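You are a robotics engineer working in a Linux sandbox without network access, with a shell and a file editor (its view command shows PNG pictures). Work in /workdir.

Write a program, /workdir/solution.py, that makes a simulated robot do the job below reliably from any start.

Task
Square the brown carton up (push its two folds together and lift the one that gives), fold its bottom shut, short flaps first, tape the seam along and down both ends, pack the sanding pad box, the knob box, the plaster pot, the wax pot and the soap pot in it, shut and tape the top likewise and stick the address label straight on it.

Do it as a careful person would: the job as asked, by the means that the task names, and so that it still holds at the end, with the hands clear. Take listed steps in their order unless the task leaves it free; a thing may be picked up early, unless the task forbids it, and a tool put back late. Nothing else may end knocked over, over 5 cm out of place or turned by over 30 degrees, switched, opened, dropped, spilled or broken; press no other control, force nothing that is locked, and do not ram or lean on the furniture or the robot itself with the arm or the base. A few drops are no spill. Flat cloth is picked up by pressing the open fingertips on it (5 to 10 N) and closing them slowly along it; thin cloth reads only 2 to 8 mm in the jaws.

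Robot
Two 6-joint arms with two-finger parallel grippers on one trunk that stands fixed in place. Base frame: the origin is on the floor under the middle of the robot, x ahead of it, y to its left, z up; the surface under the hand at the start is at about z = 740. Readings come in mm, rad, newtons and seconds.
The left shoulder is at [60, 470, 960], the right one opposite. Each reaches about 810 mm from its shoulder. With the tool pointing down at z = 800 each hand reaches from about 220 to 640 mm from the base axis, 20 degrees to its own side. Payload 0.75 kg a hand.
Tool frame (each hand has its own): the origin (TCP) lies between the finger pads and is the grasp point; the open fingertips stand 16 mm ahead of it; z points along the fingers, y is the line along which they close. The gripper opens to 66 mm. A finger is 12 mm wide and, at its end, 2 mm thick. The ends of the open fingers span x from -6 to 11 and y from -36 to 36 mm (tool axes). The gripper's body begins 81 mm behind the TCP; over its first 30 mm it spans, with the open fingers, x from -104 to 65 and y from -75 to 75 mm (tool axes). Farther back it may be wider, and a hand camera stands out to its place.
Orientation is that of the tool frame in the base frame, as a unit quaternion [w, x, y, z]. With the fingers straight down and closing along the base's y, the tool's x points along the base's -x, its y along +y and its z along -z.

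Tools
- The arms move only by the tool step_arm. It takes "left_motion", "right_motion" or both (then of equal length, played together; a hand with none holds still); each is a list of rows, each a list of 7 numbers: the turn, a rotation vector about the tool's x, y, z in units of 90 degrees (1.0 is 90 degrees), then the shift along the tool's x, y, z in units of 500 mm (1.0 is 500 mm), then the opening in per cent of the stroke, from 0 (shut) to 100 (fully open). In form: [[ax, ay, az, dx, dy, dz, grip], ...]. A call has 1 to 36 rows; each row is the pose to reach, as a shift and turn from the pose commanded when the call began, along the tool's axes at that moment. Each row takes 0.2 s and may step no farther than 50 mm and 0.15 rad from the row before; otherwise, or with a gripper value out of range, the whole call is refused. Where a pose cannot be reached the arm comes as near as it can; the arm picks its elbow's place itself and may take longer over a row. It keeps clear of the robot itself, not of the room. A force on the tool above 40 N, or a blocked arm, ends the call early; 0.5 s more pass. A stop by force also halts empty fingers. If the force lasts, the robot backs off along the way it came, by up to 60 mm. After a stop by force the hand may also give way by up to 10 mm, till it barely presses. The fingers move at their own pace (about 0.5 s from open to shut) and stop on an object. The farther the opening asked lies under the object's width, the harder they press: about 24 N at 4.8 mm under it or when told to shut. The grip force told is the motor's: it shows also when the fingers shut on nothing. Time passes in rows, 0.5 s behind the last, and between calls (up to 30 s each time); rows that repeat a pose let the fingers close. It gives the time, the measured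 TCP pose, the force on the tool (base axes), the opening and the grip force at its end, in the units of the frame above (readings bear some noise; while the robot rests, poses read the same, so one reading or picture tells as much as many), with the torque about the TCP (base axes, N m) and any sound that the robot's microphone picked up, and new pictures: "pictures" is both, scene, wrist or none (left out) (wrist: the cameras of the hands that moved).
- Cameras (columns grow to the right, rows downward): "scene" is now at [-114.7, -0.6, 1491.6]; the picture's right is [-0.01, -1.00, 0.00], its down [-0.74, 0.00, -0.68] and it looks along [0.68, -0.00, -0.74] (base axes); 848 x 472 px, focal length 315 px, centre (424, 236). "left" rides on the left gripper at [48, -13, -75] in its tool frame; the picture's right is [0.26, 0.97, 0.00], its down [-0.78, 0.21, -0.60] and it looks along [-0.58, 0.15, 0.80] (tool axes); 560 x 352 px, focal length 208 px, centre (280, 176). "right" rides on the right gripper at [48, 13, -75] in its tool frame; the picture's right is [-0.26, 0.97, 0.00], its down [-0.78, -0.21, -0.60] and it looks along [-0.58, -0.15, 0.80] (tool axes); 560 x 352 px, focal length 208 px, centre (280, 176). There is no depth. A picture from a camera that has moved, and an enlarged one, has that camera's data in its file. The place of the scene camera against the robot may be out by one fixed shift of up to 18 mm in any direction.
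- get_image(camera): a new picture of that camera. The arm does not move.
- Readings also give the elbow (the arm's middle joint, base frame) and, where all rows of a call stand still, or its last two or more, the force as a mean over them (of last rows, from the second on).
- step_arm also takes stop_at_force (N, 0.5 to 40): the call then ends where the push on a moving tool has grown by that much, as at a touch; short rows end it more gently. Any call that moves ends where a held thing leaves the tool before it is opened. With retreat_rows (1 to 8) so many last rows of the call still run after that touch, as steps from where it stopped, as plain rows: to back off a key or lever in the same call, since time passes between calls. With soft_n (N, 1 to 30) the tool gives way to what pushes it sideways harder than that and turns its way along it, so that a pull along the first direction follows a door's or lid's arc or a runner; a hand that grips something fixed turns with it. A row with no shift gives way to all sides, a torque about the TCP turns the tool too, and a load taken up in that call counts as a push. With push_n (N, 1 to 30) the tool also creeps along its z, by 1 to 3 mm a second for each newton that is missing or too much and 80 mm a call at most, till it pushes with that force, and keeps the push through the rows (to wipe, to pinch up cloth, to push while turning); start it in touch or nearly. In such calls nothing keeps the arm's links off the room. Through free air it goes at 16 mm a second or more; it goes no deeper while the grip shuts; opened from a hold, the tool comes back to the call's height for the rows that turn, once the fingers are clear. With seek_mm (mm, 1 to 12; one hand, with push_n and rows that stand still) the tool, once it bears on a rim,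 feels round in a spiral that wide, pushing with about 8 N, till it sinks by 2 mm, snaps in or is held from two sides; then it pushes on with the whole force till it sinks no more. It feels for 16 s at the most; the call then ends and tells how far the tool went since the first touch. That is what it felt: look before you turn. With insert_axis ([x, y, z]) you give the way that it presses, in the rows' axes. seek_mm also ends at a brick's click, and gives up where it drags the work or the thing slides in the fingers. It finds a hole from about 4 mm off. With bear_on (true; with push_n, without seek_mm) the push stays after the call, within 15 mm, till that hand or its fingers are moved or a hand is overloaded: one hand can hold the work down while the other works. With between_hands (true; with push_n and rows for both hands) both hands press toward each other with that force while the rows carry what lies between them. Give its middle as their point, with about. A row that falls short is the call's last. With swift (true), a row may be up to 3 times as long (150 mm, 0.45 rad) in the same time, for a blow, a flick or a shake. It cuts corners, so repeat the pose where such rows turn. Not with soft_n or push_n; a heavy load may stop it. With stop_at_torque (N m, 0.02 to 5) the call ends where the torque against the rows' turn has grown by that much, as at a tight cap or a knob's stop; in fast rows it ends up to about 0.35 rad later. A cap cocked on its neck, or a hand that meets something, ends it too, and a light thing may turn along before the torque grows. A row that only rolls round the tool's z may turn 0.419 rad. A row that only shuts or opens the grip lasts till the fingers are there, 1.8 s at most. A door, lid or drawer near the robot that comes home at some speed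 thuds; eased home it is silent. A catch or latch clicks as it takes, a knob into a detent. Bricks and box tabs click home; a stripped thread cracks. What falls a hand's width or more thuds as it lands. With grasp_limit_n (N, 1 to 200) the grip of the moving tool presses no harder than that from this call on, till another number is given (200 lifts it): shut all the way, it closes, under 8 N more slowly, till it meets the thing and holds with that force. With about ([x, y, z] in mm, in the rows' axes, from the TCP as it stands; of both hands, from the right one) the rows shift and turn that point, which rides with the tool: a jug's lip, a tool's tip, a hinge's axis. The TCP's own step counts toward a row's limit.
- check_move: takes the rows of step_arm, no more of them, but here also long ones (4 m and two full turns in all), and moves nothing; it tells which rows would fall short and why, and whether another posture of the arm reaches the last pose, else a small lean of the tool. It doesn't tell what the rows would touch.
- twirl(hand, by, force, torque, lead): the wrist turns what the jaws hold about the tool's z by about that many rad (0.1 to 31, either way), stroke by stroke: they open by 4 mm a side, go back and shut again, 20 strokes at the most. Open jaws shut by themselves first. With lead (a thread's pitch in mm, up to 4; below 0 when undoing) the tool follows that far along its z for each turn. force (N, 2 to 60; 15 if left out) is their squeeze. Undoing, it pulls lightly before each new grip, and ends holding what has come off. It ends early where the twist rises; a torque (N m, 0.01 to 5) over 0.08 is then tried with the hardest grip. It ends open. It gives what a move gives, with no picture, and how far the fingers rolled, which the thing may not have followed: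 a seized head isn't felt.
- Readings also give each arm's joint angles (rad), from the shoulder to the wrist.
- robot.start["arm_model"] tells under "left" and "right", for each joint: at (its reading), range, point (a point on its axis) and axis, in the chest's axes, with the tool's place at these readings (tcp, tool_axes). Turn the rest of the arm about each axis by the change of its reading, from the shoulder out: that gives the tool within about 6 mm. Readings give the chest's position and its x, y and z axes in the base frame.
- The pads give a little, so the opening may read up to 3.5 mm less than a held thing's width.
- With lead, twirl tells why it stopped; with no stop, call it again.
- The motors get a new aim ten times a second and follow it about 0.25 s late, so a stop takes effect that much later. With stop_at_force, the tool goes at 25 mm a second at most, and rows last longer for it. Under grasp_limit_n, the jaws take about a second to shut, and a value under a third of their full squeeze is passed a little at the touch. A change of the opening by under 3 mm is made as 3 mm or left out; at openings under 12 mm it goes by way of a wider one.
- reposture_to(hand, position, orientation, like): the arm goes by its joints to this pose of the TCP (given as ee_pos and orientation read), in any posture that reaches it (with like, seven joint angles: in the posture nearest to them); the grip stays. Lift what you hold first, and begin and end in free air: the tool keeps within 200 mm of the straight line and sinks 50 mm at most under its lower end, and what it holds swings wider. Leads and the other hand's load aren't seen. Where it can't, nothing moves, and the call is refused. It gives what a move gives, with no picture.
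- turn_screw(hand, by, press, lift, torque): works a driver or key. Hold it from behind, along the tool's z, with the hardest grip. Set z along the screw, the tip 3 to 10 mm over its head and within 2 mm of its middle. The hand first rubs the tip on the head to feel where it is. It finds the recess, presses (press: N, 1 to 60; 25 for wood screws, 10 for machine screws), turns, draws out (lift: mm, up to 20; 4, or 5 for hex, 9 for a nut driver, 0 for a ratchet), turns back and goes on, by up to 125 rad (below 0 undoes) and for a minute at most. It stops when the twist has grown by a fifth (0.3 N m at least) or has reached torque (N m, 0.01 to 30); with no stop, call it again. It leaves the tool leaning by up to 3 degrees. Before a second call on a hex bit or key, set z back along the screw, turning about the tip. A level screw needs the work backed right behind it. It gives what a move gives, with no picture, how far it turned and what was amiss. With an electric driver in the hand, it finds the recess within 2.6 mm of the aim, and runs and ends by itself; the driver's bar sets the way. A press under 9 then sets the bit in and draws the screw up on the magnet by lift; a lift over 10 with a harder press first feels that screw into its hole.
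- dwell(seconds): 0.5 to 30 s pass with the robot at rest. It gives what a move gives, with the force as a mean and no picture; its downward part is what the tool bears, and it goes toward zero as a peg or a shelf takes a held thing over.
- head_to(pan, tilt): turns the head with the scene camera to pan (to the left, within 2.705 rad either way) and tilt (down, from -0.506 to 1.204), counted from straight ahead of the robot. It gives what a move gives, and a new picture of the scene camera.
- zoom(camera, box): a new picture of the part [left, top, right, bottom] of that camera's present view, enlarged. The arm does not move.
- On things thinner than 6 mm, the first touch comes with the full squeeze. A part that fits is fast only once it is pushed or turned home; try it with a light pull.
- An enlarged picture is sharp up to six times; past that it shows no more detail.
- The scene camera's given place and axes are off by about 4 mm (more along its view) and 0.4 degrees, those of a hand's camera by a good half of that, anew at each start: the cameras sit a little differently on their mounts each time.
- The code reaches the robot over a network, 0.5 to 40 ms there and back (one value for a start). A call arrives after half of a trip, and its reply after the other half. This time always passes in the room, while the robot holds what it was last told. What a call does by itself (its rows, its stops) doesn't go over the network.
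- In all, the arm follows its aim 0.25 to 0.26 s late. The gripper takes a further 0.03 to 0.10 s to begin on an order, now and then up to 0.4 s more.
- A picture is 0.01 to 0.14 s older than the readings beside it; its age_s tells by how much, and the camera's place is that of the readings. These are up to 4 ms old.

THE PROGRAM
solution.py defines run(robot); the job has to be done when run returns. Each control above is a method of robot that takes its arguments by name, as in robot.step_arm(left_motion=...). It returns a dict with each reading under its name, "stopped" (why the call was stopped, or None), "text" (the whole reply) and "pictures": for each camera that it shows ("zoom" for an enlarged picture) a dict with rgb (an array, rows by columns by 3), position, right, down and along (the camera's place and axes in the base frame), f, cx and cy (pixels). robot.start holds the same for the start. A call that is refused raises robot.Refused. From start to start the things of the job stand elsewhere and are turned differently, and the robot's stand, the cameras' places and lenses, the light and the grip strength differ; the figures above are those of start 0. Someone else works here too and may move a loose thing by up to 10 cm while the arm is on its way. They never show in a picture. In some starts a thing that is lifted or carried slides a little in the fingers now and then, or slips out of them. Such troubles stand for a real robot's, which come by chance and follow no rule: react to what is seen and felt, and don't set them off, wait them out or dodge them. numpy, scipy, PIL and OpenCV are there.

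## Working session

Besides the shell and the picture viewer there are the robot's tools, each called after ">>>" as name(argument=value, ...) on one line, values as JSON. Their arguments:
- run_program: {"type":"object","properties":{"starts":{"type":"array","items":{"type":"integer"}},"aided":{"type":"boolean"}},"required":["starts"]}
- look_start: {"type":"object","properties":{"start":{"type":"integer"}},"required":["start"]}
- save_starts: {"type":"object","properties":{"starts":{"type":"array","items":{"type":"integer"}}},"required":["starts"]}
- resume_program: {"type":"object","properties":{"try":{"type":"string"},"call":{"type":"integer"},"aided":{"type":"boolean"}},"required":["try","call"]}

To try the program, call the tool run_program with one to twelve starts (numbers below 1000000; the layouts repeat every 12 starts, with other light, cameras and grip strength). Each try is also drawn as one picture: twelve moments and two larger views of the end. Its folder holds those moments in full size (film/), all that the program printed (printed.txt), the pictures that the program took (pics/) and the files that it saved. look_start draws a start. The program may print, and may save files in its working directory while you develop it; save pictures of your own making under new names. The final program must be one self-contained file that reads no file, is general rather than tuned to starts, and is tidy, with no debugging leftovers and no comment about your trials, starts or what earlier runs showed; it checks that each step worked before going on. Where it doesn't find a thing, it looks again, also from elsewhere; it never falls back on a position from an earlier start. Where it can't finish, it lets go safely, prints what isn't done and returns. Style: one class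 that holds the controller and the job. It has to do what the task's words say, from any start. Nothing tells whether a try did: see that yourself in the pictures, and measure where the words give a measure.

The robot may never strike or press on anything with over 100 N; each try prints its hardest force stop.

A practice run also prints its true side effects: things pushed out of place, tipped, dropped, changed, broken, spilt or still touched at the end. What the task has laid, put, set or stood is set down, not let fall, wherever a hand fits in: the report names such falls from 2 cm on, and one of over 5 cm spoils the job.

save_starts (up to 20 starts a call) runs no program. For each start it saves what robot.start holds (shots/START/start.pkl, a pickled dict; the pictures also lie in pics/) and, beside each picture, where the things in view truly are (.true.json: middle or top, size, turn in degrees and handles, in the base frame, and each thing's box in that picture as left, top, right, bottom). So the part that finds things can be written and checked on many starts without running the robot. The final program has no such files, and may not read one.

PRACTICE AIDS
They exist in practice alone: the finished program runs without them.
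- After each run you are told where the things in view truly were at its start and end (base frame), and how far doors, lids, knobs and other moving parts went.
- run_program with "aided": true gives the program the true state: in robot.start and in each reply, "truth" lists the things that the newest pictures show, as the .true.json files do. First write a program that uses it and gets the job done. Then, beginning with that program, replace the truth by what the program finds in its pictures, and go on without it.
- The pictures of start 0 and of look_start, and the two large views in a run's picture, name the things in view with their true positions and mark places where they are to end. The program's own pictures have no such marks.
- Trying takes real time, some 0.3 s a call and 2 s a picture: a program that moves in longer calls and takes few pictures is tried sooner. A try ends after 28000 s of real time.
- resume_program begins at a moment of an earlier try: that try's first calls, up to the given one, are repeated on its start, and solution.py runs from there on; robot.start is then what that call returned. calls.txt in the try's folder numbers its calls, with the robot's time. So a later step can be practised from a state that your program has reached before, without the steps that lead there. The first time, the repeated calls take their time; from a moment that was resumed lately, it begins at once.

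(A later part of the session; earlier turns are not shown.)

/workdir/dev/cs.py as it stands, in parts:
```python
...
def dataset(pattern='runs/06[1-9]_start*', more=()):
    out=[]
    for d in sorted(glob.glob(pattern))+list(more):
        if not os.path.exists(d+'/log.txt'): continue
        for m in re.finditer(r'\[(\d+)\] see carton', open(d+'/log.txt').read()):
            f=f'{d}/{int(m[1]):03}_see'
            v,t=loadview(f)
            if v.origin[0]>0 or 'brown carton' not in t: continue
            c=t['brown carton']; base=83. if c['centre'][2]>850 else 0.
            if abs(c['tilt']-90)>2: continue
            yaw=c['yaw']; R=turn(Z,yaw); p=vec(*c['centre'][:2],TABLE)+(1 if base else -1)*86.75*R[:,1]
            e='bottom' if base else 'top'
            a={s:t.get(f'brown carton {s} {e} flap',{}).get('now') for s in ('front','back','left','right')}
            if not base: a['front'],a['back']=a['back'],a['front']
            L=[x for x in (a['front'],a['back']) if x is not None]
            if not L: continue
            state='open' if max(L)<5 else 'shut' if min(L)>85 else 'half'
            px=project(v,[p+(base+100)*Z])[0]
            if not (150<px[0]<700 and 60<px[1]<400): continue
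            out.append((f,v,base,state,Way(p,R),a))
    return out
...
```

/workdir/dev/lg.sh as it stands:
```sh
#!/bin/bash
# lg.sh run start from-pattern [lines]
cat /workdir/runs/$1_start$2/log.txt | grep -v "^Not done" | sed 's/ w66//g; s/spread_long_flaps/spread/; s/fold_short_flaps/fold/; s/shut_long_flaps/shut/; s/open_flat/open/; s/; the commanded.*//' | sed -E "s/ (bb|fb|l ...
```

>>> run_program(starts=[24,25,26,27,28,29], aided=true)

```text
start 24: the program ran to its end; ended at 1476 s after 1048 calls; force stops 2, the hardest at 40 N; side effects: none; picture: runs/070_start24/film.png
truly, at the start (base frame, mm): brown carton middle [427.0, 73.0, 742.0], turned -74.0 degrees; sanding pad box middle [494.0, 369.0, 766.0], turned 124.0 degrees; brown carton inside top [384.0, 60.0, 828.0], turned -74.0 degrees; knob box middle [591.0, 381.0, 769.0], turned 124.0 degrees; plaster pot middle [442.0, 284.0, 780.0], turned 124.0 degrees; wax pot middle [544.0, 453.0, 769.0], turned 124.0 degrees; soap pot middle [394.0, 357.0, 783.0], turned 124.0 degrees; address label middle [449.0, -447.0, 815.0], turned -85.0 degrees; brown carton back bottom flap middle [383.0, -116.0, 752.0], turned to 0.0 degrees (shut 90.0, open 0.0); brown carton front bottom flap middle [337.0, 47.0, 742.0], turned to 0.0 degrees (shut 90.0, open 0.0); brown carton left bottom flap middle [331.0, 82.0, 749.0], turned to 0.0 degrees (shut 90.0, open 0.0); brown carton back wall middle [473.0, -91.0, 752.0], turned to 178.0 degrees (shut 90.0, open 0.0); brown carton left wall middle [418.0, 106.0, 749.0], turned to 2.0 degrees (shut 90.0, open 0.0); goods board middle [494.0, 369.0, 744.0], turned 124.0 degrees; brown carton back top flap middle [564.0, -66.0,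 752.0], turned to 0.0 degrees (shut 90.0, open 0.0); brown carton front top flap middle [518.0, 98.0, 742.0], turned to 0.0 degrees (shut 90.0, open 0.0)
truly, at the end (base frame, mm): brown carton middle [461.0, 32.0, 792.0], turned -39.0 degrees; soap pot middle [383.0, -68.0, 777.0], turned -5.0 degrees; address label middle [388.0, -65.0, 845.0], turned -126.0 degrees; label feeder middle [474.0, -445.0, 777.0], turned -85.0 degrees; goods board middle [494.0, 369.0, 744.0], turned 124.0 degrees
truly, parts that move: brown carton back bottom flap turns from 90 (shut) to 0 (open) degrees: 0 at the start, -7.7 to 90.3 on the way, 90 at the end; brown carton front bottom flap turns from 90 (shut) to 0 (open) degrees: 0 at the start, -8.2 to 90.3 on the way, 90 at the end; brown carton left bottom flap turns from 90 (shut) to 0 (open) degrees: 0 at the start, -0.4 to 107 on the way, 89.7 at the end; brown carton back wall turns from 90 (shut) to 0 (open) degrees: 178 at the start, 45 to 178 on the way, 92 at the end; brown carton left wall turns from 90 (shut) to 0 (open) degrees: 2 at the start, 2 to 135 on the way, 88 at the end; brown carton back top flap turns from 90 (shut) to 0 (open) degrees: 0 at the start, -10.3 to 90.3 on the way, 90 at the end; brown carton front top flap turns from 90 (shut) to 0 (open) degrees: 0 at the start, -6.4 to 90.3 on the way, 90 at the end; brown carton left top flap turns from 90 (shut) to 0 (open) degrees: 0 at the start, -0.5 to 104.1 on the way, 89.7 at the end

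start 25: the program ran to its end; ended at 1050 s after 737 calls; force stops 0; side effects: none; picture: runs/070_start25/film.png
truly, at the start (base frame, mm): brown carton middle [484.0, 84.0, 742.0], turned -88.0 degrees; sanding pad box middle [564.0, 388.0, 766.0], turned 111.0 degrees; brown carton inside top [440.0, 82.0, 828.0], turned -88.0 degrees; knob box middle [662.0, 378.0, 769.0], turned 111.0 degrees; plaster pot middle [495.0, 316.0, 780.0], turned 111.0 degrees; wax pot middle [632.0, 458.0, 769.0], turned 111.0 degrees; soap pot middle [464.0, 398.0, 783.0], turned 111.0 degrees; address label middle [457.0, -440.0, 815.0], turned -95.0 degrees; brown carton back bottom flap middle [397.0, -89.0, 752.0], turned to 0.0 degrees (shut 90.0, open 0.0); brown carton back wall middle [491.0, -86.0, 752.0], turned to 178.0 degrees (shut 90.0, open 0.0); brown carton front bottom flap middle [391.0, 80.0, 742.0], turned to 0.0 degrees (shut 90.0, open 0.0); brown carton left bottom flap middle [393.0, 116.0, 749.0], turned to 0.0 degrees (shut 90.0, open 0.0); goods board middle [564.0, 388.0, 744.0], turned 111.0 degrees; brown carton left wall middle [483.0, 119.0, 749.0], turned to 2.0 degrees (shut 90.0, open 0.0); red tape gun middle [436.0, -273.0, 769.0], turned -5.0 degrees; brown carton back top flap middle [585.0, -82.0, 752.0], turned to 0.0 degrees (shut 90.0, open 0.0)
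truly, at the end (base frame, mm): brown carton middle [457.0, 34.0, 792.0], turned -39.0 degrees; soap pot middle [378.0, -62.0, 777.0], turned -19.0 degrees; address label middle [379.0, -62.0, 845.0], turned -126.0 degrees; label feeder middle [483.0, -442.0, 777.0], turned -95.0 degrees
truly, parts that move: brown carton back bottom flap turns from 90 (shut) to 0 (open) degrees: 0 at the start, -7.6 to 90.3 on the way, 90 at the end; brown carton back wall turns from 90 (shut) to 0 (open) degrees: 178 at the start, 45 to 178 on the way, 90.9 at the end; brown carton front bottom flap turns from 90 (shut) to 0 (open) degrees: 0 at the start, -8.1 to 90.3 on the way, 90 at the end; brown carton left bottom flap turns from 90 (shut) to 0 (open) degrees: 0 at the start, -0.3 to 107.4 on the way, 89.7 at the end; brown carton left wall turns from 90 (shut) to 0 (open) degrees: 2 at the start, 2 to 135 on the way, 89.1 at the end; brown carton back top flap turns from 90 (shut) to 0 (open) degrees: 0 at the start, -9.9 to 90.3 on the way, 89.8 at the end; brown carton left top flap turns from 90 (shut) to 0 (open) degrees: 0 at the start, -1.4 to 106.7 on the way, 89.7 at the end; brown carton front top flap turns from 90 (shut) to 0 (open) degrees: 0 at the start, -7 to 90.3 on the way, 89.9 at the end

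start 26: the program ran to its end; ended at 1017 s after 737 calls; force stops 0; side effects: none; picture: runs/070_start26/film.png
truly, at the start (base frame, mm): brown carton middle [419.0, 116.0, 742.0], turned -86.0 degrees; sanding pad box middle [608.0, 377.0, 766.0], turned 176.0 degrees; brown carton inside top [374.0, 112.0, 828.0], turned -86.0 degrees; knob box middle [659.0, 462.0, 769.0], turned 176.0 degrees; plaster pot middle [644.0, 285.0, 780.0], turned 176.0 degrees; wax pot middle [573.0, 468.0, 769.0], turned 176.0 degrees; soap pot middle [557.0, 291.0, 783.0], turned 176.0 degrees; address label middle [473.0, -455.0, 815.0], turned -82.0 degrees; brown carton back bottom flap middle [338.0, -61.0, 752.0], turned to 0.0 degrees (shut 90.0, open 0.0); brown carton back wall middle [431.0, -54.0, 752.0], turned to 178.0 degrees (shut 90.0, open 0.0); brown carton front bottom flap middle [325.0, 109.0, 742.0], turned to 0.0 degrees (shut 90.0, open 0.0); brown carton left bottom flap middle [327.0, 144.0, 749.0], turned to 0.0 degrees (shut 90.0, open 0.0); brown carton back top flap middle [525.0, -47.0, 752.0], turned to 0.0 degrees (shut 90.0, open 0.0); brown carton left wall middle [416.0, 151.0, 749.0], turned to 2.0 degrees (shut 90.0, open 0.0); red tape gun middle [421.0, -292.0, 769.0], turned 3.0 degrees; brown carton front top flap middle [512.0, 122.0, 742.0], turned to 0.0 degrees (shut 90.0, open 0.0)
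truly, at the end (base frame, mm): brown carton middle [462.0, 51.0, 792.0], turned -39.0 degrees; soap pot middle [383.0, -46.0, 777.0], turned 63.0 degrees; address label middle [473.0, -455.0, 815.0], turned -82.0 degrees; label feeder middle [498.0, -452.0, 777.0], turned -82.0 degrees; red tape gun middle [426.0, -296.0, 769.0], turned -1.0 degrees
truly, parts that move: brown carton back bottom flap turns from 90 (shut) to 0 (open) degrees: 0 at the start, -7.5 to 90.3 on the way, 90 at the end; brown carton back wall turns from 90 (shut) to 0 (open) degrees: 178 at the start, 45 to 178 on the way, 90.2 at the end; brown carton front bottom flap turns from 90 (shut) to 0 (open) degrees: 0 at the start, -9 to 90.3 on the way, 90 at the end; brown carton left bottom flap turns from 90 (shut) to 0 (open) degrees: 0 at the start, -0.5 to 107.1 on the way, 89.7 at the end; brown carton back top flap turns from 90 (shut) to 0 (open) degrees: 0 at the start, -9.8 to 90.3 on the way, 89.1 at the end; brown carton left wall turns from 90 (shut) to 0 (open) degrees: 2 at the start, 2 to 135 on the way, 89.8 at the end; brown carton front top flap turns from 90 (shut) to 0 (open) degrees: 0 at the start, -6.7 to 90.3 on the way, 90.1 at the end; brown carton left top flap turns from 90 (shut) to 0 (open) degrees: 0 at the start, -0.9 to 106.5 on the way, 89.8 at the end

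start 27: the program ran to its end; ended at 1299 s after 920 calls; force stops 0; side effects: none; picture: runs/070_start27/film.png
truly, at the start (base frame, mm): brown carton middle [434.0, 100.0, 742.0], turned -78.0 degrees; sanding pad box middle [501.0, 392.0, 766.0], turned -116.0 degrees; brown carton inside top [390.0, 91.0, 828.0], turned -78.0 degrees; knob box middle [441.0, 470.0, 769.0], turned -116.0 degrees; plaster pot middle [600.0, 391.0, 780.0], turned -116.0 degrees; wax pot middle [403.0, 393.0, 769.0], turned -116.0 degrees; soap pot middle [562.0, 313.0, 783.0], turned -116.0 degrees; address label middle [471.0, -442.0, 815.0], turned -92.0 degrees; brown carton back bottom flap middle [378.0, -86.0, 752.0], turned to 0.0 degrees (shut 90.0, open 0.0); brown carton front bottom flap middle [342.0, 80.0, 742.0], turned to 0.0 degrees (shut 90.0, open 0.0); brown carton left bottom flap middle [338.0, 115.0, 749.0], turned to 0.0 degrees (shut 90.0, open 0.0); goods board middle [501.0, 392.0, 744.0], turned -116.0 degrees; brown carton back wall middle [470.0, -66.0, 752.0], turned to 178.0 degrees (shut 90.0, open 0.0); brown carton left wall middle [426.0, 134.0, 749.0], turned to 2.0 degrees (shut 90.0, open 0.0); brown carton back top flap middle [561.0, -46.0, 752.0], turned to 0.0 degrees (shut 90.0, open 0.0); brown carton left top flap middle [514.0, 153.0, 749.0], turned to 0.0 degrees (shut 90.0, open 0.0)
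truly, at the end (base frame, mm): brown carton middle [462.0, 44.0, 792.0], turned -42.0 degrees; soap pot middle [373.0, -53.0, 777.0], turned 112.0 degrees; address label middle [471.0, -442.0, 815.0], turned -92.0 degrees; label feeder middle [497.0, -443.0, 777.0], turned -92.0 degrees; goods board middle [501.0, 392.0, 744.0], turned -116.0 degrees
truly, parts that move: brown carton back bottom flap turns from 90 (shut) to 0 (open) degrees: 0 at the start, -8 to 90.3 on the way, 90 at the end; brown carton front bottom flap turns from 90 (shut) to 0 (open) degrees: 0 at the start, -8.4 to 90.3 on the way, 90 at the end; brown carton left bottom flap turns from 90 (shut) to 0 (open) degrees: 0 at the start, -1.7 to 107 on the way, 89.7 at the end; brown carton back wall turns from 90 (shut) to 0 (open) degrees: 178 at the start, 45 to 178 on the way, 91.5 at the end; brown carton left wall turns from 90 (shut) to 0 (open) degrees: 2 at the start, 2 to 135 on the way, 88.5 at the end; brown carton back top flap turns from 90 (shut) to 0 (open) degrees: 0 at the start, -10.3 to 90.3 on the way, 89.4 at the end; brown carton left top flap turns from 90 (shut) to 0 (open) degrees: 0 at the start, -1.7 to 98 on the way, 90 at the end; brown carton front top flap turns from 90 (shut) to 0 (open) degrees: 0 at the start, -6.3 to 90.3 on the way, 90.3 at the end

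start 28: the program ran to its end; ended at 1188 s after 829 calls; force stops 0; side effects: none; picture: runs/070_start28/film.png
truly, at the start (base frame, mm): brown carton middle [429.0, 63.0, 742.0], turned -96.0 degrees; sanding pad box middle [489.0, 376.0, 766.0], turned -14.0 degrees; brown carton inside top [384.0, 68.0, 828.0], turned -96.0 degrees; knob box middle [425.0, 301.0, 769.0], turned -14.0 degrees; plaster pot middle [469.0, 473.0, 780.0], turned -14.0 degrees; wax pot middle [508.0, 280.0, 769.0], turned -14.0 degrees; soap pot middle [554.0, 452.0, 783.0], turned -14.0 degrees; address label middle [494.0, -502.0, 815.0], turned -94.0 degrees; brown carton back bottom flap middle [316.0, -95.0, 752.0], turned to 0.0 degrees (shut 90.0, open 0.0); brown carton back wall middle [410.0, -105.0, 752.0], turned to 178.0 degrees (shut 90.0, open 0.0); brown carton front bottom flap middle [335.0, 74.0, 742.0], turned to 0.0 degrees (shut 90.0, open 0.0); brown carton back top flap middle [503.0, -116.0, 752.0], turned to 0.0 degrees (shut 90.0, open 0.0); brown carton left bottom flap middle [343.0, 108.0, 749.0], turned to 0.0 degrees (shut 90.0, open 0.0); brown carton left wall middle [432.0, 98.0, 749.0], turned to 2.0 degrees (shut 90.0, open 0.0); brown carton front top flap middle [522.0, 53.0, 742.0], turned to 0.0 degrees (shut 90.0, open 0.0); goods board middle [489.0, 376.0, 744.0], turned -14.0 degrees
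truly, at the end (base frame, mm): brown carton middle [464.0, 25.0, 792.0], turned -40.0 degrees; soap pot middle [385.0, -72.0, 777.0], turned -137.0 degrees; address label middle [386.0, -62.0, 845.0], turned -125.0 degrees; label feeder middle [520.0, -504.0, 777.0], turned -94.0 degrees; red tape gun middle [456.0, -373.0, 769.0], turned -7.0 degrees; goods board middle [489.0, 376.0, 744.0], turned -14.0 degrees
truly, parts that move: brown carton back bottom flap turns from 90 (shut) to 0 (open) degrees: 0 at the start, -6.4 to 90.3 on the way, 90 at the end; brown carton back wall turns from 90 (shut) to 0 (open) degrees: 178 at the start, 45 to 178 on the way, 91.2 at the end; brown carton front bottom flap turns from 90 (shut) to 0 (open) degrees: 0 at the start, -7.7 to 90.3 on the way, 90 at the end; brown carton back top flap turns from 90 (shut) to 0 (open) degrees: 0 at the start, -9.7 to 90.3 on the way, 89.7 at the end; brown carton left bottom flap turns from 90 (shut) to 0 (open) degrees: 0 at the start, -0.3 to 106.9 on the way, 89.7 at the end; brown carton left wall turns from 90 (shut) to 0 (open) degrees: 2 at the start, 2 to 135 on the way, 88.8 at the end; brown carton front top flap turns from 90 (shut) to 0 (open) degrees: 0 at the start, -15.8 to 90.3 on the way, 90 at the end; brown carton left top flap turns from 90 (shut) to 0 (open) degrees: 0 at the start, -0.7 to 107.1 on the way, 89.7 at the end

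start 29: the program ran to its end; ended at 1161 s after 842 calls; force stops 0; side effects: parcel label on the floor; picture: runs/070_start29/film.png
truly, at the start (base frame, mm): brown carton middle [469.0, 129.0, 742.0], turned -104.0 degrees; sanding pad box middle [463.0, 427.0, 766.0], turned 1.0 degrees; brown carton inside top [426.0, 140.0, 828.0], turned -104.0 degrees; knob box middle [420.0, 338.0, 769.0], turned 1.0 degrees; plaster pot middle [419.0, 516.0, 780.0], turned 1.0 degrees; wax pot middle [506.0, 340.0, 769.0], turned 1.0 degrees; soap pot middle [506.0, 518.0, 783.0], turned 1.0 degrees; address label middle [358.0, -443.0, 815.0], turned -93.0 degrees; brown carton back bottom flap middle [337.0, -13.0, 752.0], turned to 0.0 degrees (shut 90.0, open 0.0); brown carton back wall middle [429.0, -36.0, 752.0], turned to 178.0 degrees (shut 90.0, open 0.0); brown carton back top flap middle [520.0, -58.0, 752.0], turned to 0.0 degrees (shut 90.0, open 0.0); brown carton front bottom flap middle [378.0, 152.0, 742.0], turned to 0.0 degrees (shut 90.0, open 0.0); brown carton left bottom flap middle [391.0, 185.0, 749.0], turned to 0.0 degrees (shut 90.0, open 0.0); brown carton left wall middle [478.0, 163.0, 749.0], turned to 2.0 degrees (shut 90.0, open 0.0); goods board middle [463.0, 427.0, 744.0], turned 1.0 degrees; brown carton front top flap middle [561.0, 107.0, 742.0], turned to 0.0 degrees (shut 90.0, open 0.0)
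truly, at the end (base frame, mm): brown carton middle [458.0, 34.0, 792.0], turned -41.0 degrees; soap pot middle [375.0, -60.0, 777.0], turned -145.0 degrees; address label middle [166.0, -416.0, 0.0], turned -25.0 degrees; label feeder middle [384.0, -445.0, 777.0], turned -93.0 degrees; goods board middle [463.0, 427.0, 744.0], turned 1.0 degrees
truly, parts that move: brown carton back bottom flap turns from 90 (shut) to 0 (open) degrees: 0 at the start, -6 to 90.3 on the way, 90 at the end; brown carton back wall turns from 90 (shut) to 0 (open) degrees: 178 at the start, 45 to 178 on the way, 90.7 at the end; brown carton back top flap turns from 90 (shut) to 0 (open) degrees: 0 at the start, -10.6 to 90.3 on the way, 90 at the end; brown carton front bottom flap turns from 90 (shut) to 0 (open) degrees: 0 at the start, -8 to 90.3 on the way, 90 at the end; brown carton left bottom flap turns from 90 (shut) to 0 (open) degrees: 0 at the start, -0.2 to 106.8 on the way, 89.7 at the end; brown carton left wall turns from 90 (shut) to 0 (open) degrees: 2 at the start, 2 to 135 on the way, 89.3 at the end; brown carton front top flap turns from 90 (shut) to 0 (open) degrees: 0 at the start, -6.2 to 90.3 on the way, 90.2 at the end; brown carton left top flap turns from 90 (shut) to 0 (open) degrees: 0 at the start, -0.1 to 105.5 on the way, 90 at the end
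```

```bash
cd /workdir; cat > dev/sm.sh <<'EOF'
#!/bin/bash
# sm.sh run : one summary per start
for d in /workdir/runs/$1_start*; do echo "== ${d##*/} last: $(grep 'saved c' $d/log.txt | tail -1 | cut -c10-)"; grep -E "^Trying|MOVED|STOPPED|FAILED|thud|not straight|gap seen True|tape [SLR] .{0,9}\." $d/log.txt | grep -v "held thing left" | sed 's/; the commanded.*//' | cut -c1-${W:-150} | head -n ${2:-12}; tail -3 $d/printed.txt | cut -c1-200; done
EOF
chmod +x dev/sm.sh; dev/sm.sh 070
```

```text
== 070_start24 last: c14 at call 1048 t 1475.7 wall 3067
   [63] STOPPED stopped in row 7 (left hand): the force on the tool changed by as much as was asked
   [65] STOPPED stopped in row 7 (right hand): the force on the tool changed by as much as was asked
      tape S ....................................###
Trying to shut and tape the bottom: tape is missing on the seam.
Trying to shut and tape the bottom: the tape does not take hold.
   [409] MOVED brown carton (346,-88,876) -23.0 -> (341,-114,877) -37.0 90
   [560] MOVED brown carton (494,-48,792) -113.0 -> (458,26,799) -42.0 89
Trying to pack the wax pot: the wax pot is not between the fingers.
   [778] MOVED plaster pot (429,-9,775) 82.0 -> (425,-13,775) 83.0 0
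   [778] MOVED wax pot (359,-5,767) 89.0 -> (355,-9,767) 89.0 0
   [806] MOVED brown carton (457,23,792) -41.0 -> (478,42,792) -43.0 90
   [806] MOVED sanding pad box (455,-86,764) 141.0 -> (472,-67,764) 139.0 0
== 070_start25 last: c14 at call 737 t 1049.5 wall 2216
   [64] STOPPED stopped in row 7 (left hand): the force on the tool changed by as much as was asked
   [66] STOPPED stopped in row 7 (right hand): the force on the tool changed by as much as was asked
   [225] MOVED brown carton (342,-108,876) -37.0 -> (332,-96,876) -34.0 90
      tape L #########........
   [342] MOVED brown carton (490,-44,795) -112.0 -> (457,35,805) -41.0 91
   [542] MOVED plaster pot (424,-3,774) 84.0 -> (421,-7,775) 84.0 1
   [542] MOVED soap pot (378,-60,779) -20.0 -> (375,-64,778) -20.0 1
== 070_start26 last: c12 at call 552 t 732.4 wall 1523
   [63] STOPPED stopped in row 8 (left hand): the force on the tool changed by as much as was asked
   [65] STOPPED stopped in row 8 (right hand): the force on the tool changed by as much as was asked
   [322] MOVED brown carton (492,-42,793) -111.0 -> (456,38,804) -39.0 90
   [526] MOVED plaster pot (418,2,774) -90.0 -> (415,-2,775) -90.0 0
   [526] MOVED wax pot (355,7,767) 142.0 -> (351,3,767) 142.0 0
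   [560] MOVED wax pot (348,1,767) 144.0 -> (351,6,767) 144.0 0
      tape L ..........#######
Trying to shut and tape the top: tape is missing on the left end.
   [678] MOVED plaster pot (416,1,774) -88.0 -> (419,6,774) -89.0 0
   [678] MOVED wax pot (351,5,767) 143.0 -> (355,10,767) 143.0 0
   [678] MOVED soap pot (377,-58,777) 65.0 -> (380,-53,777) 64.0 0
      gap seen True
== 070_start27 last: c12 at call 706 t 973.8 wall 1957
   [63] STOPPED stopped in row 7 (left hand): the force on the tool changed by as much as was asked
   [65] STOPPED stopped in row 7 (right hand): the force on the tool changed by as much as was asked
   [222] MOVED brown carton (345,-108,876) -35.0 -> (334,-96,876) -33.0 90
   [230] MOVED brown carton (329,-94,877) -33.0 -> (295,-64,876) -34.0 90
   [232] MOVED brown carton (295,-64,876) -34.0 -> (329,37,880) -53.0 90
   [258] MOVED brown carton (332,36,881) -56.0 -> (334,48,876) -56.0 90
      tape S .......................................
Trying to shut and tape the bottom: tape is missing on the seam.
   [309] MOVED brown carton (332,47,876) -55.0 -> (336,-109,879) -38.0 90
   [465] MOVED brown carton (481,-43,793) -110.0 -> (445,27,802) -42.0 89
   [558] MOVED sanding pad box (440,-85,764) 138.0 -> (448,-77,772) 140.0 0
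   [558] MOVED knob box (442,-84,801) 138.0 -> (450,-76,809) 140.0 0
== 070_start28 last: c14 at call 829 t 1187.2 wall 2425
   [63] STOPPED stopped in row 7 (left hand): the force on the tool changed by as much as was asked
   [65] STOPPED stopped in row 7 (right hand): the force on the tool changed by as much as was asked
   [177] MOVED brown carton (356,-107,876) -36.0 -> (375,-85,874) -36.0 90
   [179] MOVED brown carton (375,-85,874) -36.0 -> (360,-108,876) -36.0 90
   [341] MOVED brown carton (497,-47,792) -112.0 -> (462,27,803) -40.0 90
   [537] MOVED wax pot (363,-8,767) -47.0 -> (359,-12,767) -47.0 0
== 070_start29 last: c13 at call 789 t 1100.6 wall 2339
   [63] STOPPED stopped in row 7 (left hand): the force on the tool changed by as much as was asked
   [65] STOPPED stopped in row 7 (right hand): the force on the tool changed by as much as was asked
      tape S .....................................##
Trying to shut and tape the bottom: tape is missing on the seam.
   [458] MOVED brown carton (486,-46,792) -111.0 -> (456,34,805) -41.0 91
Trying to stick the label on: an arm fell short.
Trying to stick the label on: the label is not seen.
Trying to stick the label on: the label is not seen.
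== FAILED stick the label on
```

```bash
cd /workdir
cat > dev/sm.sh <<'EOF'
#!/bin/bash
# sm.sh run : one summary per start
for d in /workdir/runs/$1_start*; do echo "== ${d##*/} last: $(grep 'saved c' $d/log.txt | tail -1 | cut -c10-)"; grep -E "^Trying|STOPPED|FAILED|thud|not straight|MOVED (red|addr|label|goods)" $d/log.txt | grep -v "held thing left\|as much as was asked" | sed 's/; the commanded.*//' | cut -c1-${W:-130} | head -n ${2:-12}; tail -3 $d/printed.txt | cut -c1-200; done
EOF
cat > dev/tp.sh <<'EOF'
#!/bin/bash
# tp.sh run [start]: tape strokes in short
for f in /workdir/runs/$1_start${2:-*}/log.txt; do echo "== $f" | sed 's/.*runs.//'; grep -E "heard|ROL|tape [SLR]|^Trying to shut" $f | sed -E 's/.*heard: (.*)/<\1>/; s/rip/r/g; s/, //g; s/.*ROL\(([-0-9]+),([-0-9]+),([-0-9]+)\).*/\1,\2,\3/; s/ *tape S (.*)/\nS\1/; s/ *tape L (.*)/L\1/; s/ *tape R (.*)/R\1\n/; s/Trying.*: (.*)/!!\1\n/' | tr '\n' '~' | sed 's/~~/\n/g; s/~/ /g'; echo; done
EOF
chmod +x dev/*.sh; dev/sm.sh 070; dev/tp.sh 070
```

```text
== 070_start24 last: c14 at call 1048 t 1475.7 wall 3067
Trying to shut and tape the bottom: tape is missing on the seam.
Trying to shut and tape the bottom: the tape does not take hold.
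Trying to pack the wax pot: the wax pot is not between the fingers.
   [806] STOPPED stopped in row 18 (right hand): the force on the tool passed its limit at 40 N (the readings are from after the s
Trying to shut and tape the top: stopped in row 18 (right hand): the force on the tool passed its limit at 40 N (the readings are 
   [836] STOPPED stopped in row 18 (right hand): the force on the tool passed its limit at 40 N (the readings are from after the s
Trying to shut and tape the top: stopped in row 18 (right hand): the force on the tool passed its limit at 40 N (the readings are 
== 070_start25 last: c14 at call 737 t 1049.5 wall 2216
== 070_start26 last: c12 at call 552 t 732.4 wall 1523
Trying to shut and tape the top: tape is missing on the left end.
Trying to shut and tape the top: the long flaps are not shut.
Trying to shut and tape the top: the long flaps are not shut.
== FAILED shut and tape the top
== 070_start27 last: c12 at call 706 t 973.8 wall 1957
Trying to shut and tape the bottom: tape is missing on the seam.
Trying to shut and tape the top: tape is missing on the left end.
Trying to shut and tape the top: the long flaps are not shut.
Trying to shut and tape the top: the long flaps are not shut.
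== FAILED shut and tape the top
== 070_start28 last: c14 at call 829 t 1187.2 wall 2425
== 070_start29 last: c13 at call 789 t 1100.6 wall 2339
Trying to shut and tape the bottom: tape is missing on the seam.
Trying to stick the label on: an arm fell short.
Trying to stick the label on: the label is not seen.
Trying to stick the label on: the label is not seen.
== FAILED stick the label on
070_start24/log.txt
146,-37,136 139,-31,145 138,-25,178 149,-6,140 <r> 140,-0,137 <r> 136,-3,171 <r> 141,-4,183 <r> 133,3,194 76,15,200 <snap> -9,11,200 -85,10,199 -134,10,182 -131,10,176 <r> -129,8,160 -129,6,150 <r> -130,4,143 <snap> -136,5,145 -215,2,185 -189,-0,219 154,-7,229
S....................................### !!tape is missing on the seam.
147,33,126 137,39,135 138,37,177 149,45,132 132,58,134 127,47,171 152,29,133 129,33,132 128,37,170 153,60,129 120,64,131 122,64,172 !!the tape does not take hold.
146,-3,127 139,4,136 <rr> 139,-1,173 138,-7,185 <r> 130,-5,197 <r> 75,4,200 <rr> -12,2,199 <rr> -86,3,199 <r> -131,-2,185 -131,-2,182 <r> -130,-6,162 -130,-8,151 <r> -130,-9,145 <snap> -135,-6,146 -211,-7,185 -188,-5,218 152,-12,229
S####################################### L################. R#################
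!!the force on the tool passed its limit at 40 N (the readings are from after the stop); the commanded pose is now the measured one.
!!the force on the tool passed its limit at 40 N (the readings are from after the stop); the commanded pose is now the measured one.
146,-68,66 139,-57,68 136,-52,101 147,-7,61 <r> 139,-6,50 <snapr> 139,-4,85 <r> 138,-5,96 <r> 134,3,108 <r> 79,12,116 <snapr> -7,12,116 <rr> -83,14,115 <r> -116,16,116 -116,17,114 -121,13,114 -138,4,100 -146,9,99 <r> -132,-3,71 -133,-1,68 <r> -134,1,60 <snaprsnaprsnap> -140,-4,55 -218,-5,93 -201,-2,136 143,-13,139
S#######################......########## L################# R#################

070_start25/log.txt
140,1,124 <r> 116,12,139 115,5,175 124,-6,188 <r> 108,-2,194 <r> 62,6,201 <rrr> -21,2,201 <rr> -97,3,201 <rr> -128,3,199 -125,2,199 -130,-0,201 -137,-0,200 -154,-3,185 -161,-3,188 -169,-5,187 -177,-3,181 <rsnap> -155,-19,156 -157,-20,155 -157,-22,154 -161,-20,160 -223,-24,190 -206,-25,218 136,-20,228
S####################################### L#########........ R#################
138,-2,44 <r> 136,7,53 <snaprsnaprr> 135,4,90 135,-6,103 <r> 100,2,116 <r> 65,2,116 <rr> -17,4,116 <rr> -95,1,116 <r> -140,7,100 -135,5,92 -136,0,76 -136,-4,66 <r> -136,-5,56 <snap> -144,-9,61 -231,-14,103 -217,-10,139 130,-14,153
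S####################################### L################# R#################

070_start26/log.txt
140,10,123 <r> 136,16,137 <r> 134,14,179 134,1,188 <r> 103,8,200 <rr> 65,9,200 <rr> -19,8,199 <rr> -95,5,199 <r> -138,7,181 -135,7,183 -141,3,180 -147,4,183 -155,3,183 -162,5,180 -168,2,172 -135,-3,157 <r> -135,-4,146 -136,-4,141 <snap> -143,-5,145 -231,-7,193 -216,-8,224 131,-6,235
S####################################### L##############... R#################
140,7,46 <r> 135,15,53 <r> 134,14,90 133,2,101 <r> 129,0,110 <r> 76,7,117 <rr> -8,5,117 <rr> -82,4,116 <r> -110,7,117 -110,7,117 -76,4,116 <r> -71,4,115 -67,7,116 -62,8,117 <rsnap> -221,-21,87 -204,-17,123 136,-13,144
S####################################### L..........####### !!tape is missing on the left end.
!!the long flaps are not shut.
!!the long flaps are not shut.

070_start27/log.txt
140,-3,127 116,5,140 <r> 114,1,178 124,-12,187 113,-14,183 68,-3,182 <snap> -45,-41,184 -120,-44,180 -139,-36,183 -136,-39,177 -101,-44,180 -100,-46,170 -101,-44,166 -100,-46,159 -99,-43,151 -105,-47,140 -207,-51,191 -194,-53,223 146,-54,240
S....................................... !!tape is missing on the seam.
141,-4,130 <r> 137,5,136 <r> 133,-1,172 <r> 135,-11,187 <r> 129,-12,196 <r> 74,2,200 <rr> -11,-1,200 <rr> -85,-1,201 <r> -116,-2,200 -113,-3,200 -116,-7,201 -146,-10,176 <r> -137,-23,146 -137,-23,146 -137,-22,145 <snap> -145,-24,141 -233,-29,189 -212,-15,220 133,-19,237
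S####################################### L################. R#################
143,-36,54 135,-24,57 135,-23,93 145,10,60 <r> 134,11,44 <snapr> 135,5,81 <r> 135,-3,93 122,-7,96 119,0,103 <r> <rr> 16,16,116 <rr> -76,7,115 <rr> -109,6,116 -108,5,116 -110,3,117 -117,-0,117 <r> -126,2,116 -133,2,117 -135,2,117 <r> -145,1,117 <rr> -70,-0,117 -64,1,117 <r> -60,3,116 -55,7,116 <rr> -209,-18,98 -196,-21,118 <snap> 141,-25,132
S####################################### L.........######## !!tape is missing on the left end.
!!the long flaps are not shut.
!!the long flaps are not shut.

070_start28/log.txt
150,7,121 133,15,137 <rr> 131,12,177 131,2,186 <r> 122,3,194 <r> 70,14,200 <rr> -16,11,200 <rr> -90,9,200 <r> -119,11,200 -120,13,198 -121,9,201 -140,6,186 -149,10,185 -156,8,182 -162,8,181 <r> -139,8,158 -140,7,157 <r> -139,12,146 <snap> -145,10,141 -219,2,180 -188,6,215 152,2,222
S####################################### L##############... R#################
!!the held thing left the tool; the commanded pose is now the measured one.
!!the held thing left the tool; the commanded pose is now the measured one.
150,-0,41 <r> 141,8,53 <snaprr> 142,5,89 141,-3,102 <r> 135,-5,111 <r> 81,8,115 <r> <rr> -6,8,115 <rr> -83,8,115 <r> -113,9,115 -130,7,85 <r> -130,5,69 -129,1,65 <r> -130,-2,58 <snap> -138,-4,60 -221,-10,99 -206,-4,142 143,-9,151
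S####################################### L################# R#################

070_start29/log.txt
138,13,124 134,19,137 132,15,176 144,27,133 130,31,133 125,24,170 146,6,130 128,14,130 <r> 125,7,169 <r> 128,1,180 <r> 124,9,193 76,21,201 <snap> -9,16,200 -86,15,200 -117,20,200 -115,19,199 -117,16,201 -129,14,199 -149,18,182 -159,20,179 -168,21,181 -172,21,182 -141,10,151 -142,11,141 -143,12,135 -142,12,128 -142,12,118 -157,5,128 -229,1,177 -204,3,215 139,0,223
S.....................................## !!tape is missing on the seam.
141,-1,127 134,8,135 <rr> 132,3,171 132,-8,185 <r> 116,-4,200 <r> 69,3,200 <rr> -14,0,201 <rr> -92,-1,200 <r> -147,1,175 -141,-2,176 <r> -139,-12,153 <r> -139,-11,146 -139,-13,139 <snap> -145,-14,141 -235,-13,187 -208,-10,217 133,-12,230
S####################################### L##############... R#################
142,-3,49 133,5,52 <rsnaprr> 133,-2,89 133,-6,103 <r> 110,-4,115 <r> 67,-0,116 <rr> -18,-1,115 <rr> -94,3,116 <r> -142,2,98 -138,-1,96 <r> -139,-13,72 -139,-14,70 <r> -138,-15,56 <snap> -146,-14,56 -237,-25,100 -216,-15,136 123,-15,151
S####################################### L################# R#################
```

```bash
cd /workdir && for s in 24 25 26 27 28 29; do echo "== $s"; grep -A1 -B0 "gap seen" runs/070_start$s/log.txt >/dev/null; grep -B1 "gap seen" runs/070_start$s/log.txt | grep -v "^--" | tr '\n' ' ' | sed 's/  *gap seen/ gap/g; s/\[/\n[/g; s/see carton//g'; echo; done; W=190 dev/lg.sh 070 27 'step 5' 34 | grep -v "take_gun\|check\|heard"
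```

```text
== 24

[192]  (397,-43)-35.6 0.47  | true (400,-48)-36.0 gap False 
[318]  (399,-36)-34.1 0.45  | true (404,-43)-35.0 gap False 
[440]  (395,-38)-37.3 0.45  | true (397,-45)-37.0 gap False 
[885]  (406,-33)-37.6 0.46  | true (408,-37)-39.0 gap False 
== 25

[196]  (394,-38)-35.8 0.48  | true (395,-39)-37.0 gap False 
[590]  (401,-32)-38.5 0.53  | true (402,-32)-40.0 gap False 
== 26

[194]  (402,-38)-36.5 0.50  | true (408,-34)-36.0 gap False 
[577]  (396,-31)-36.9 0.54  | true (400,-27)-37.0 gap False 
[695]  (401,-25)-38.4 0.42  | true (403,-22)-38.0 gap True 
[728]  (404,-21)-39.1 0.39  | true (407,-16)-39.0 gap True 
== 27

[196]  (396,-34)-34.5 0.45  | true (396,-38)-35.0 gap False 
[339]  (394,-36)-38.1 0.49  | true (393,-41)-38.0 gap False 
[728]  (400,-27)-38.4 0.45  | true (399,-30)-40.0 gap False 
[880]  (402,-26)-38.7 0.37  | true (401,-28)-40.0 gap True 
[911]  (407,-20)-40.7 0.35  | true (405,-22)-42.0 gap True 
== 28

[194]  (404,-32)-34.5 0.47  | true (413,-36)-36.0 gap False 
[584]  (400,-43)-38.7 0.46  | true (408,-44)-39.0 gap False 
[634]  (401,-41)-39.1 0.47  | true (408,-44)-40.0 gap False 
[684]  (401,-40)-39.5 0.43  | true (410,-42)-40.0 gap False 
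== 29

[193]  (389,-45)-37.9 0.50  | true (388,-46)-38.0 gap False 
[340]  (389,-34)-36.2 0.46  | true (388,-34)-37.0 gap False 
[700]  (403,-31)-40.4 0.51  | true (402,-32)-41.0 gap False 
== step 5 shut and tape the bottom
[172] see carton (398,-37)-33.9 0.46  | true (394,-40)-35.0 [30 90  5 85]
[174] shut:17 | l(-57,107,244) e(0,-1,-2)1d F(0,0,3) w0 | r(-26,-93,247) e(-2,2,-0)1d F(1,-1,3) w0 || (343,-110,876)-35/90 bb-1.4 fb32 ft-1.0 lb87 lw89 rb84
[179] shut:19 | l(-59,95,248) e(1,2,-1)1d F(-4,6,-1) w0 | r(-21,-25,193) e(1,-3,2)1d F(-4,-6,15) w0 || (347,-105,876)-35/90 bb4 ft-3.1 lw89
[181] shut:20 | l(-59,53,231) e(-2,-1,2)0d F(2,6,6) w0 || (347,-104,876)-35/90 bb43 ft-3.2 lw89
[183] shut:21 | l(-59,35,190) e(2,4,-1)1d F(-1,4,15) w0 || (347,-104,876)-35/90 ft-3.2 lw89
[185] shut:22 | l(-55,39,190) e(9,9,1)2d F(-1,8,10) w0 || (347,-104,876)-35/90 ft-3.3 lw89
[187] shut:23 | l(-49,15,193) e(10,10,1)2d F(-2,11,11) w53 || (348,-104,876)-35/90 ft-3.8 lw89
[189] shut:24 | l(-59,-4,192) e(-4,-2,3)1d F(2,-5,9) w52 | r(-21,-23,193) e(3,-2,2)1d F(-1,-3,10) w0 || (348,-103,876)-35/90 ft-4 lw89
[191] shut:25 | r(-10,-73,259) e(-1,1,-2)0d F(4,4,-0) w0 || (345,-108,876)-35/90 lw89
[193] shut:26 | r(29,-166,313) e(-1,1,2)1d F(4,2,0) w0 || (345,-108,876)-35/90 lw89
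[196] see carton (396,-34)-34.5 0.45  | true (396,-38)-35.0 
      gap seen False
[198] see tape gun (449,-284)-1.4 0.65  | true (445,-288)-1.0 
[218] draw_tape:21 | r(146,-2,131) e(-2,4,-9)1d F(10,6,-1) w22 || (345,-108,876)-35/90 fb88 lw89 ROL(140,-3,127)
   [222] MOVED brown carton (345,-108,876) -35.0 -> (334,-96,876) -33.0 90
[222] draw_tape:24 | r(121,3,143) e(-7,6,3)2d F(11,5,-4) w22 || (333,-96,876)-33/90 fb88 lw89 ROL(116,5,140)
[224] draw_tape:25 | r(114,2,182) e(-11,10,1)2d F(-3,-7,-9) w22 || (332,-94,876)-33/90 fb88 lw89 ROL(114,1,178)
[226] draw_tape:31 | r(126,-11,191) e(2,-3,-10)2d F(9,7,-0) w22 || (333,-94,876)-33/90 fb88 lw89 ROL(124,-12,187)
[228] draw_tape:32 | r(112,-13,186) e(16,-16,-16)4d F(0,-10,-6) w22 || (329,-94,877)-33/90 fb88 lw89 ROL(113,-14,183)
   [230] MOVED brown carton (329,-94,877) -33.0 -> (295,-64,876) -34.0 90
[230] draw_tape:33 | r(67,-2,184) e(10,-10,-18)4d F(0,-10,-7) w22 || (295,-64,876)-34/90 fb88 lw89 ROL(68,-3,182)
   [232] MOVED brown carton (295,-64,876) -34.0 -> (329,37,880) -53.0 90
[232] draw_tape:34 | l(-8,71,224) e(4,3,10)1d F(-7,10,6) w0 || (329,37,881)-53/90 bb55 fb51 lb88 lw90 rb88
[234] draw_tape:36 | l(-0,69,225) e(11,1,36)4d F(-0,7,34) w0 || (332,35,883)-54/90 bb56 fb51 lb88 lw90 rb88
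[236] draw_tape:37 | r(-37,3,180) e(-3,0,-20)3d F(-1,-6,-6) w22 || (332,35,883)-55/90 bb56 fb51 lb88 lw90 rb88 ROL(-45,-41,184)
```

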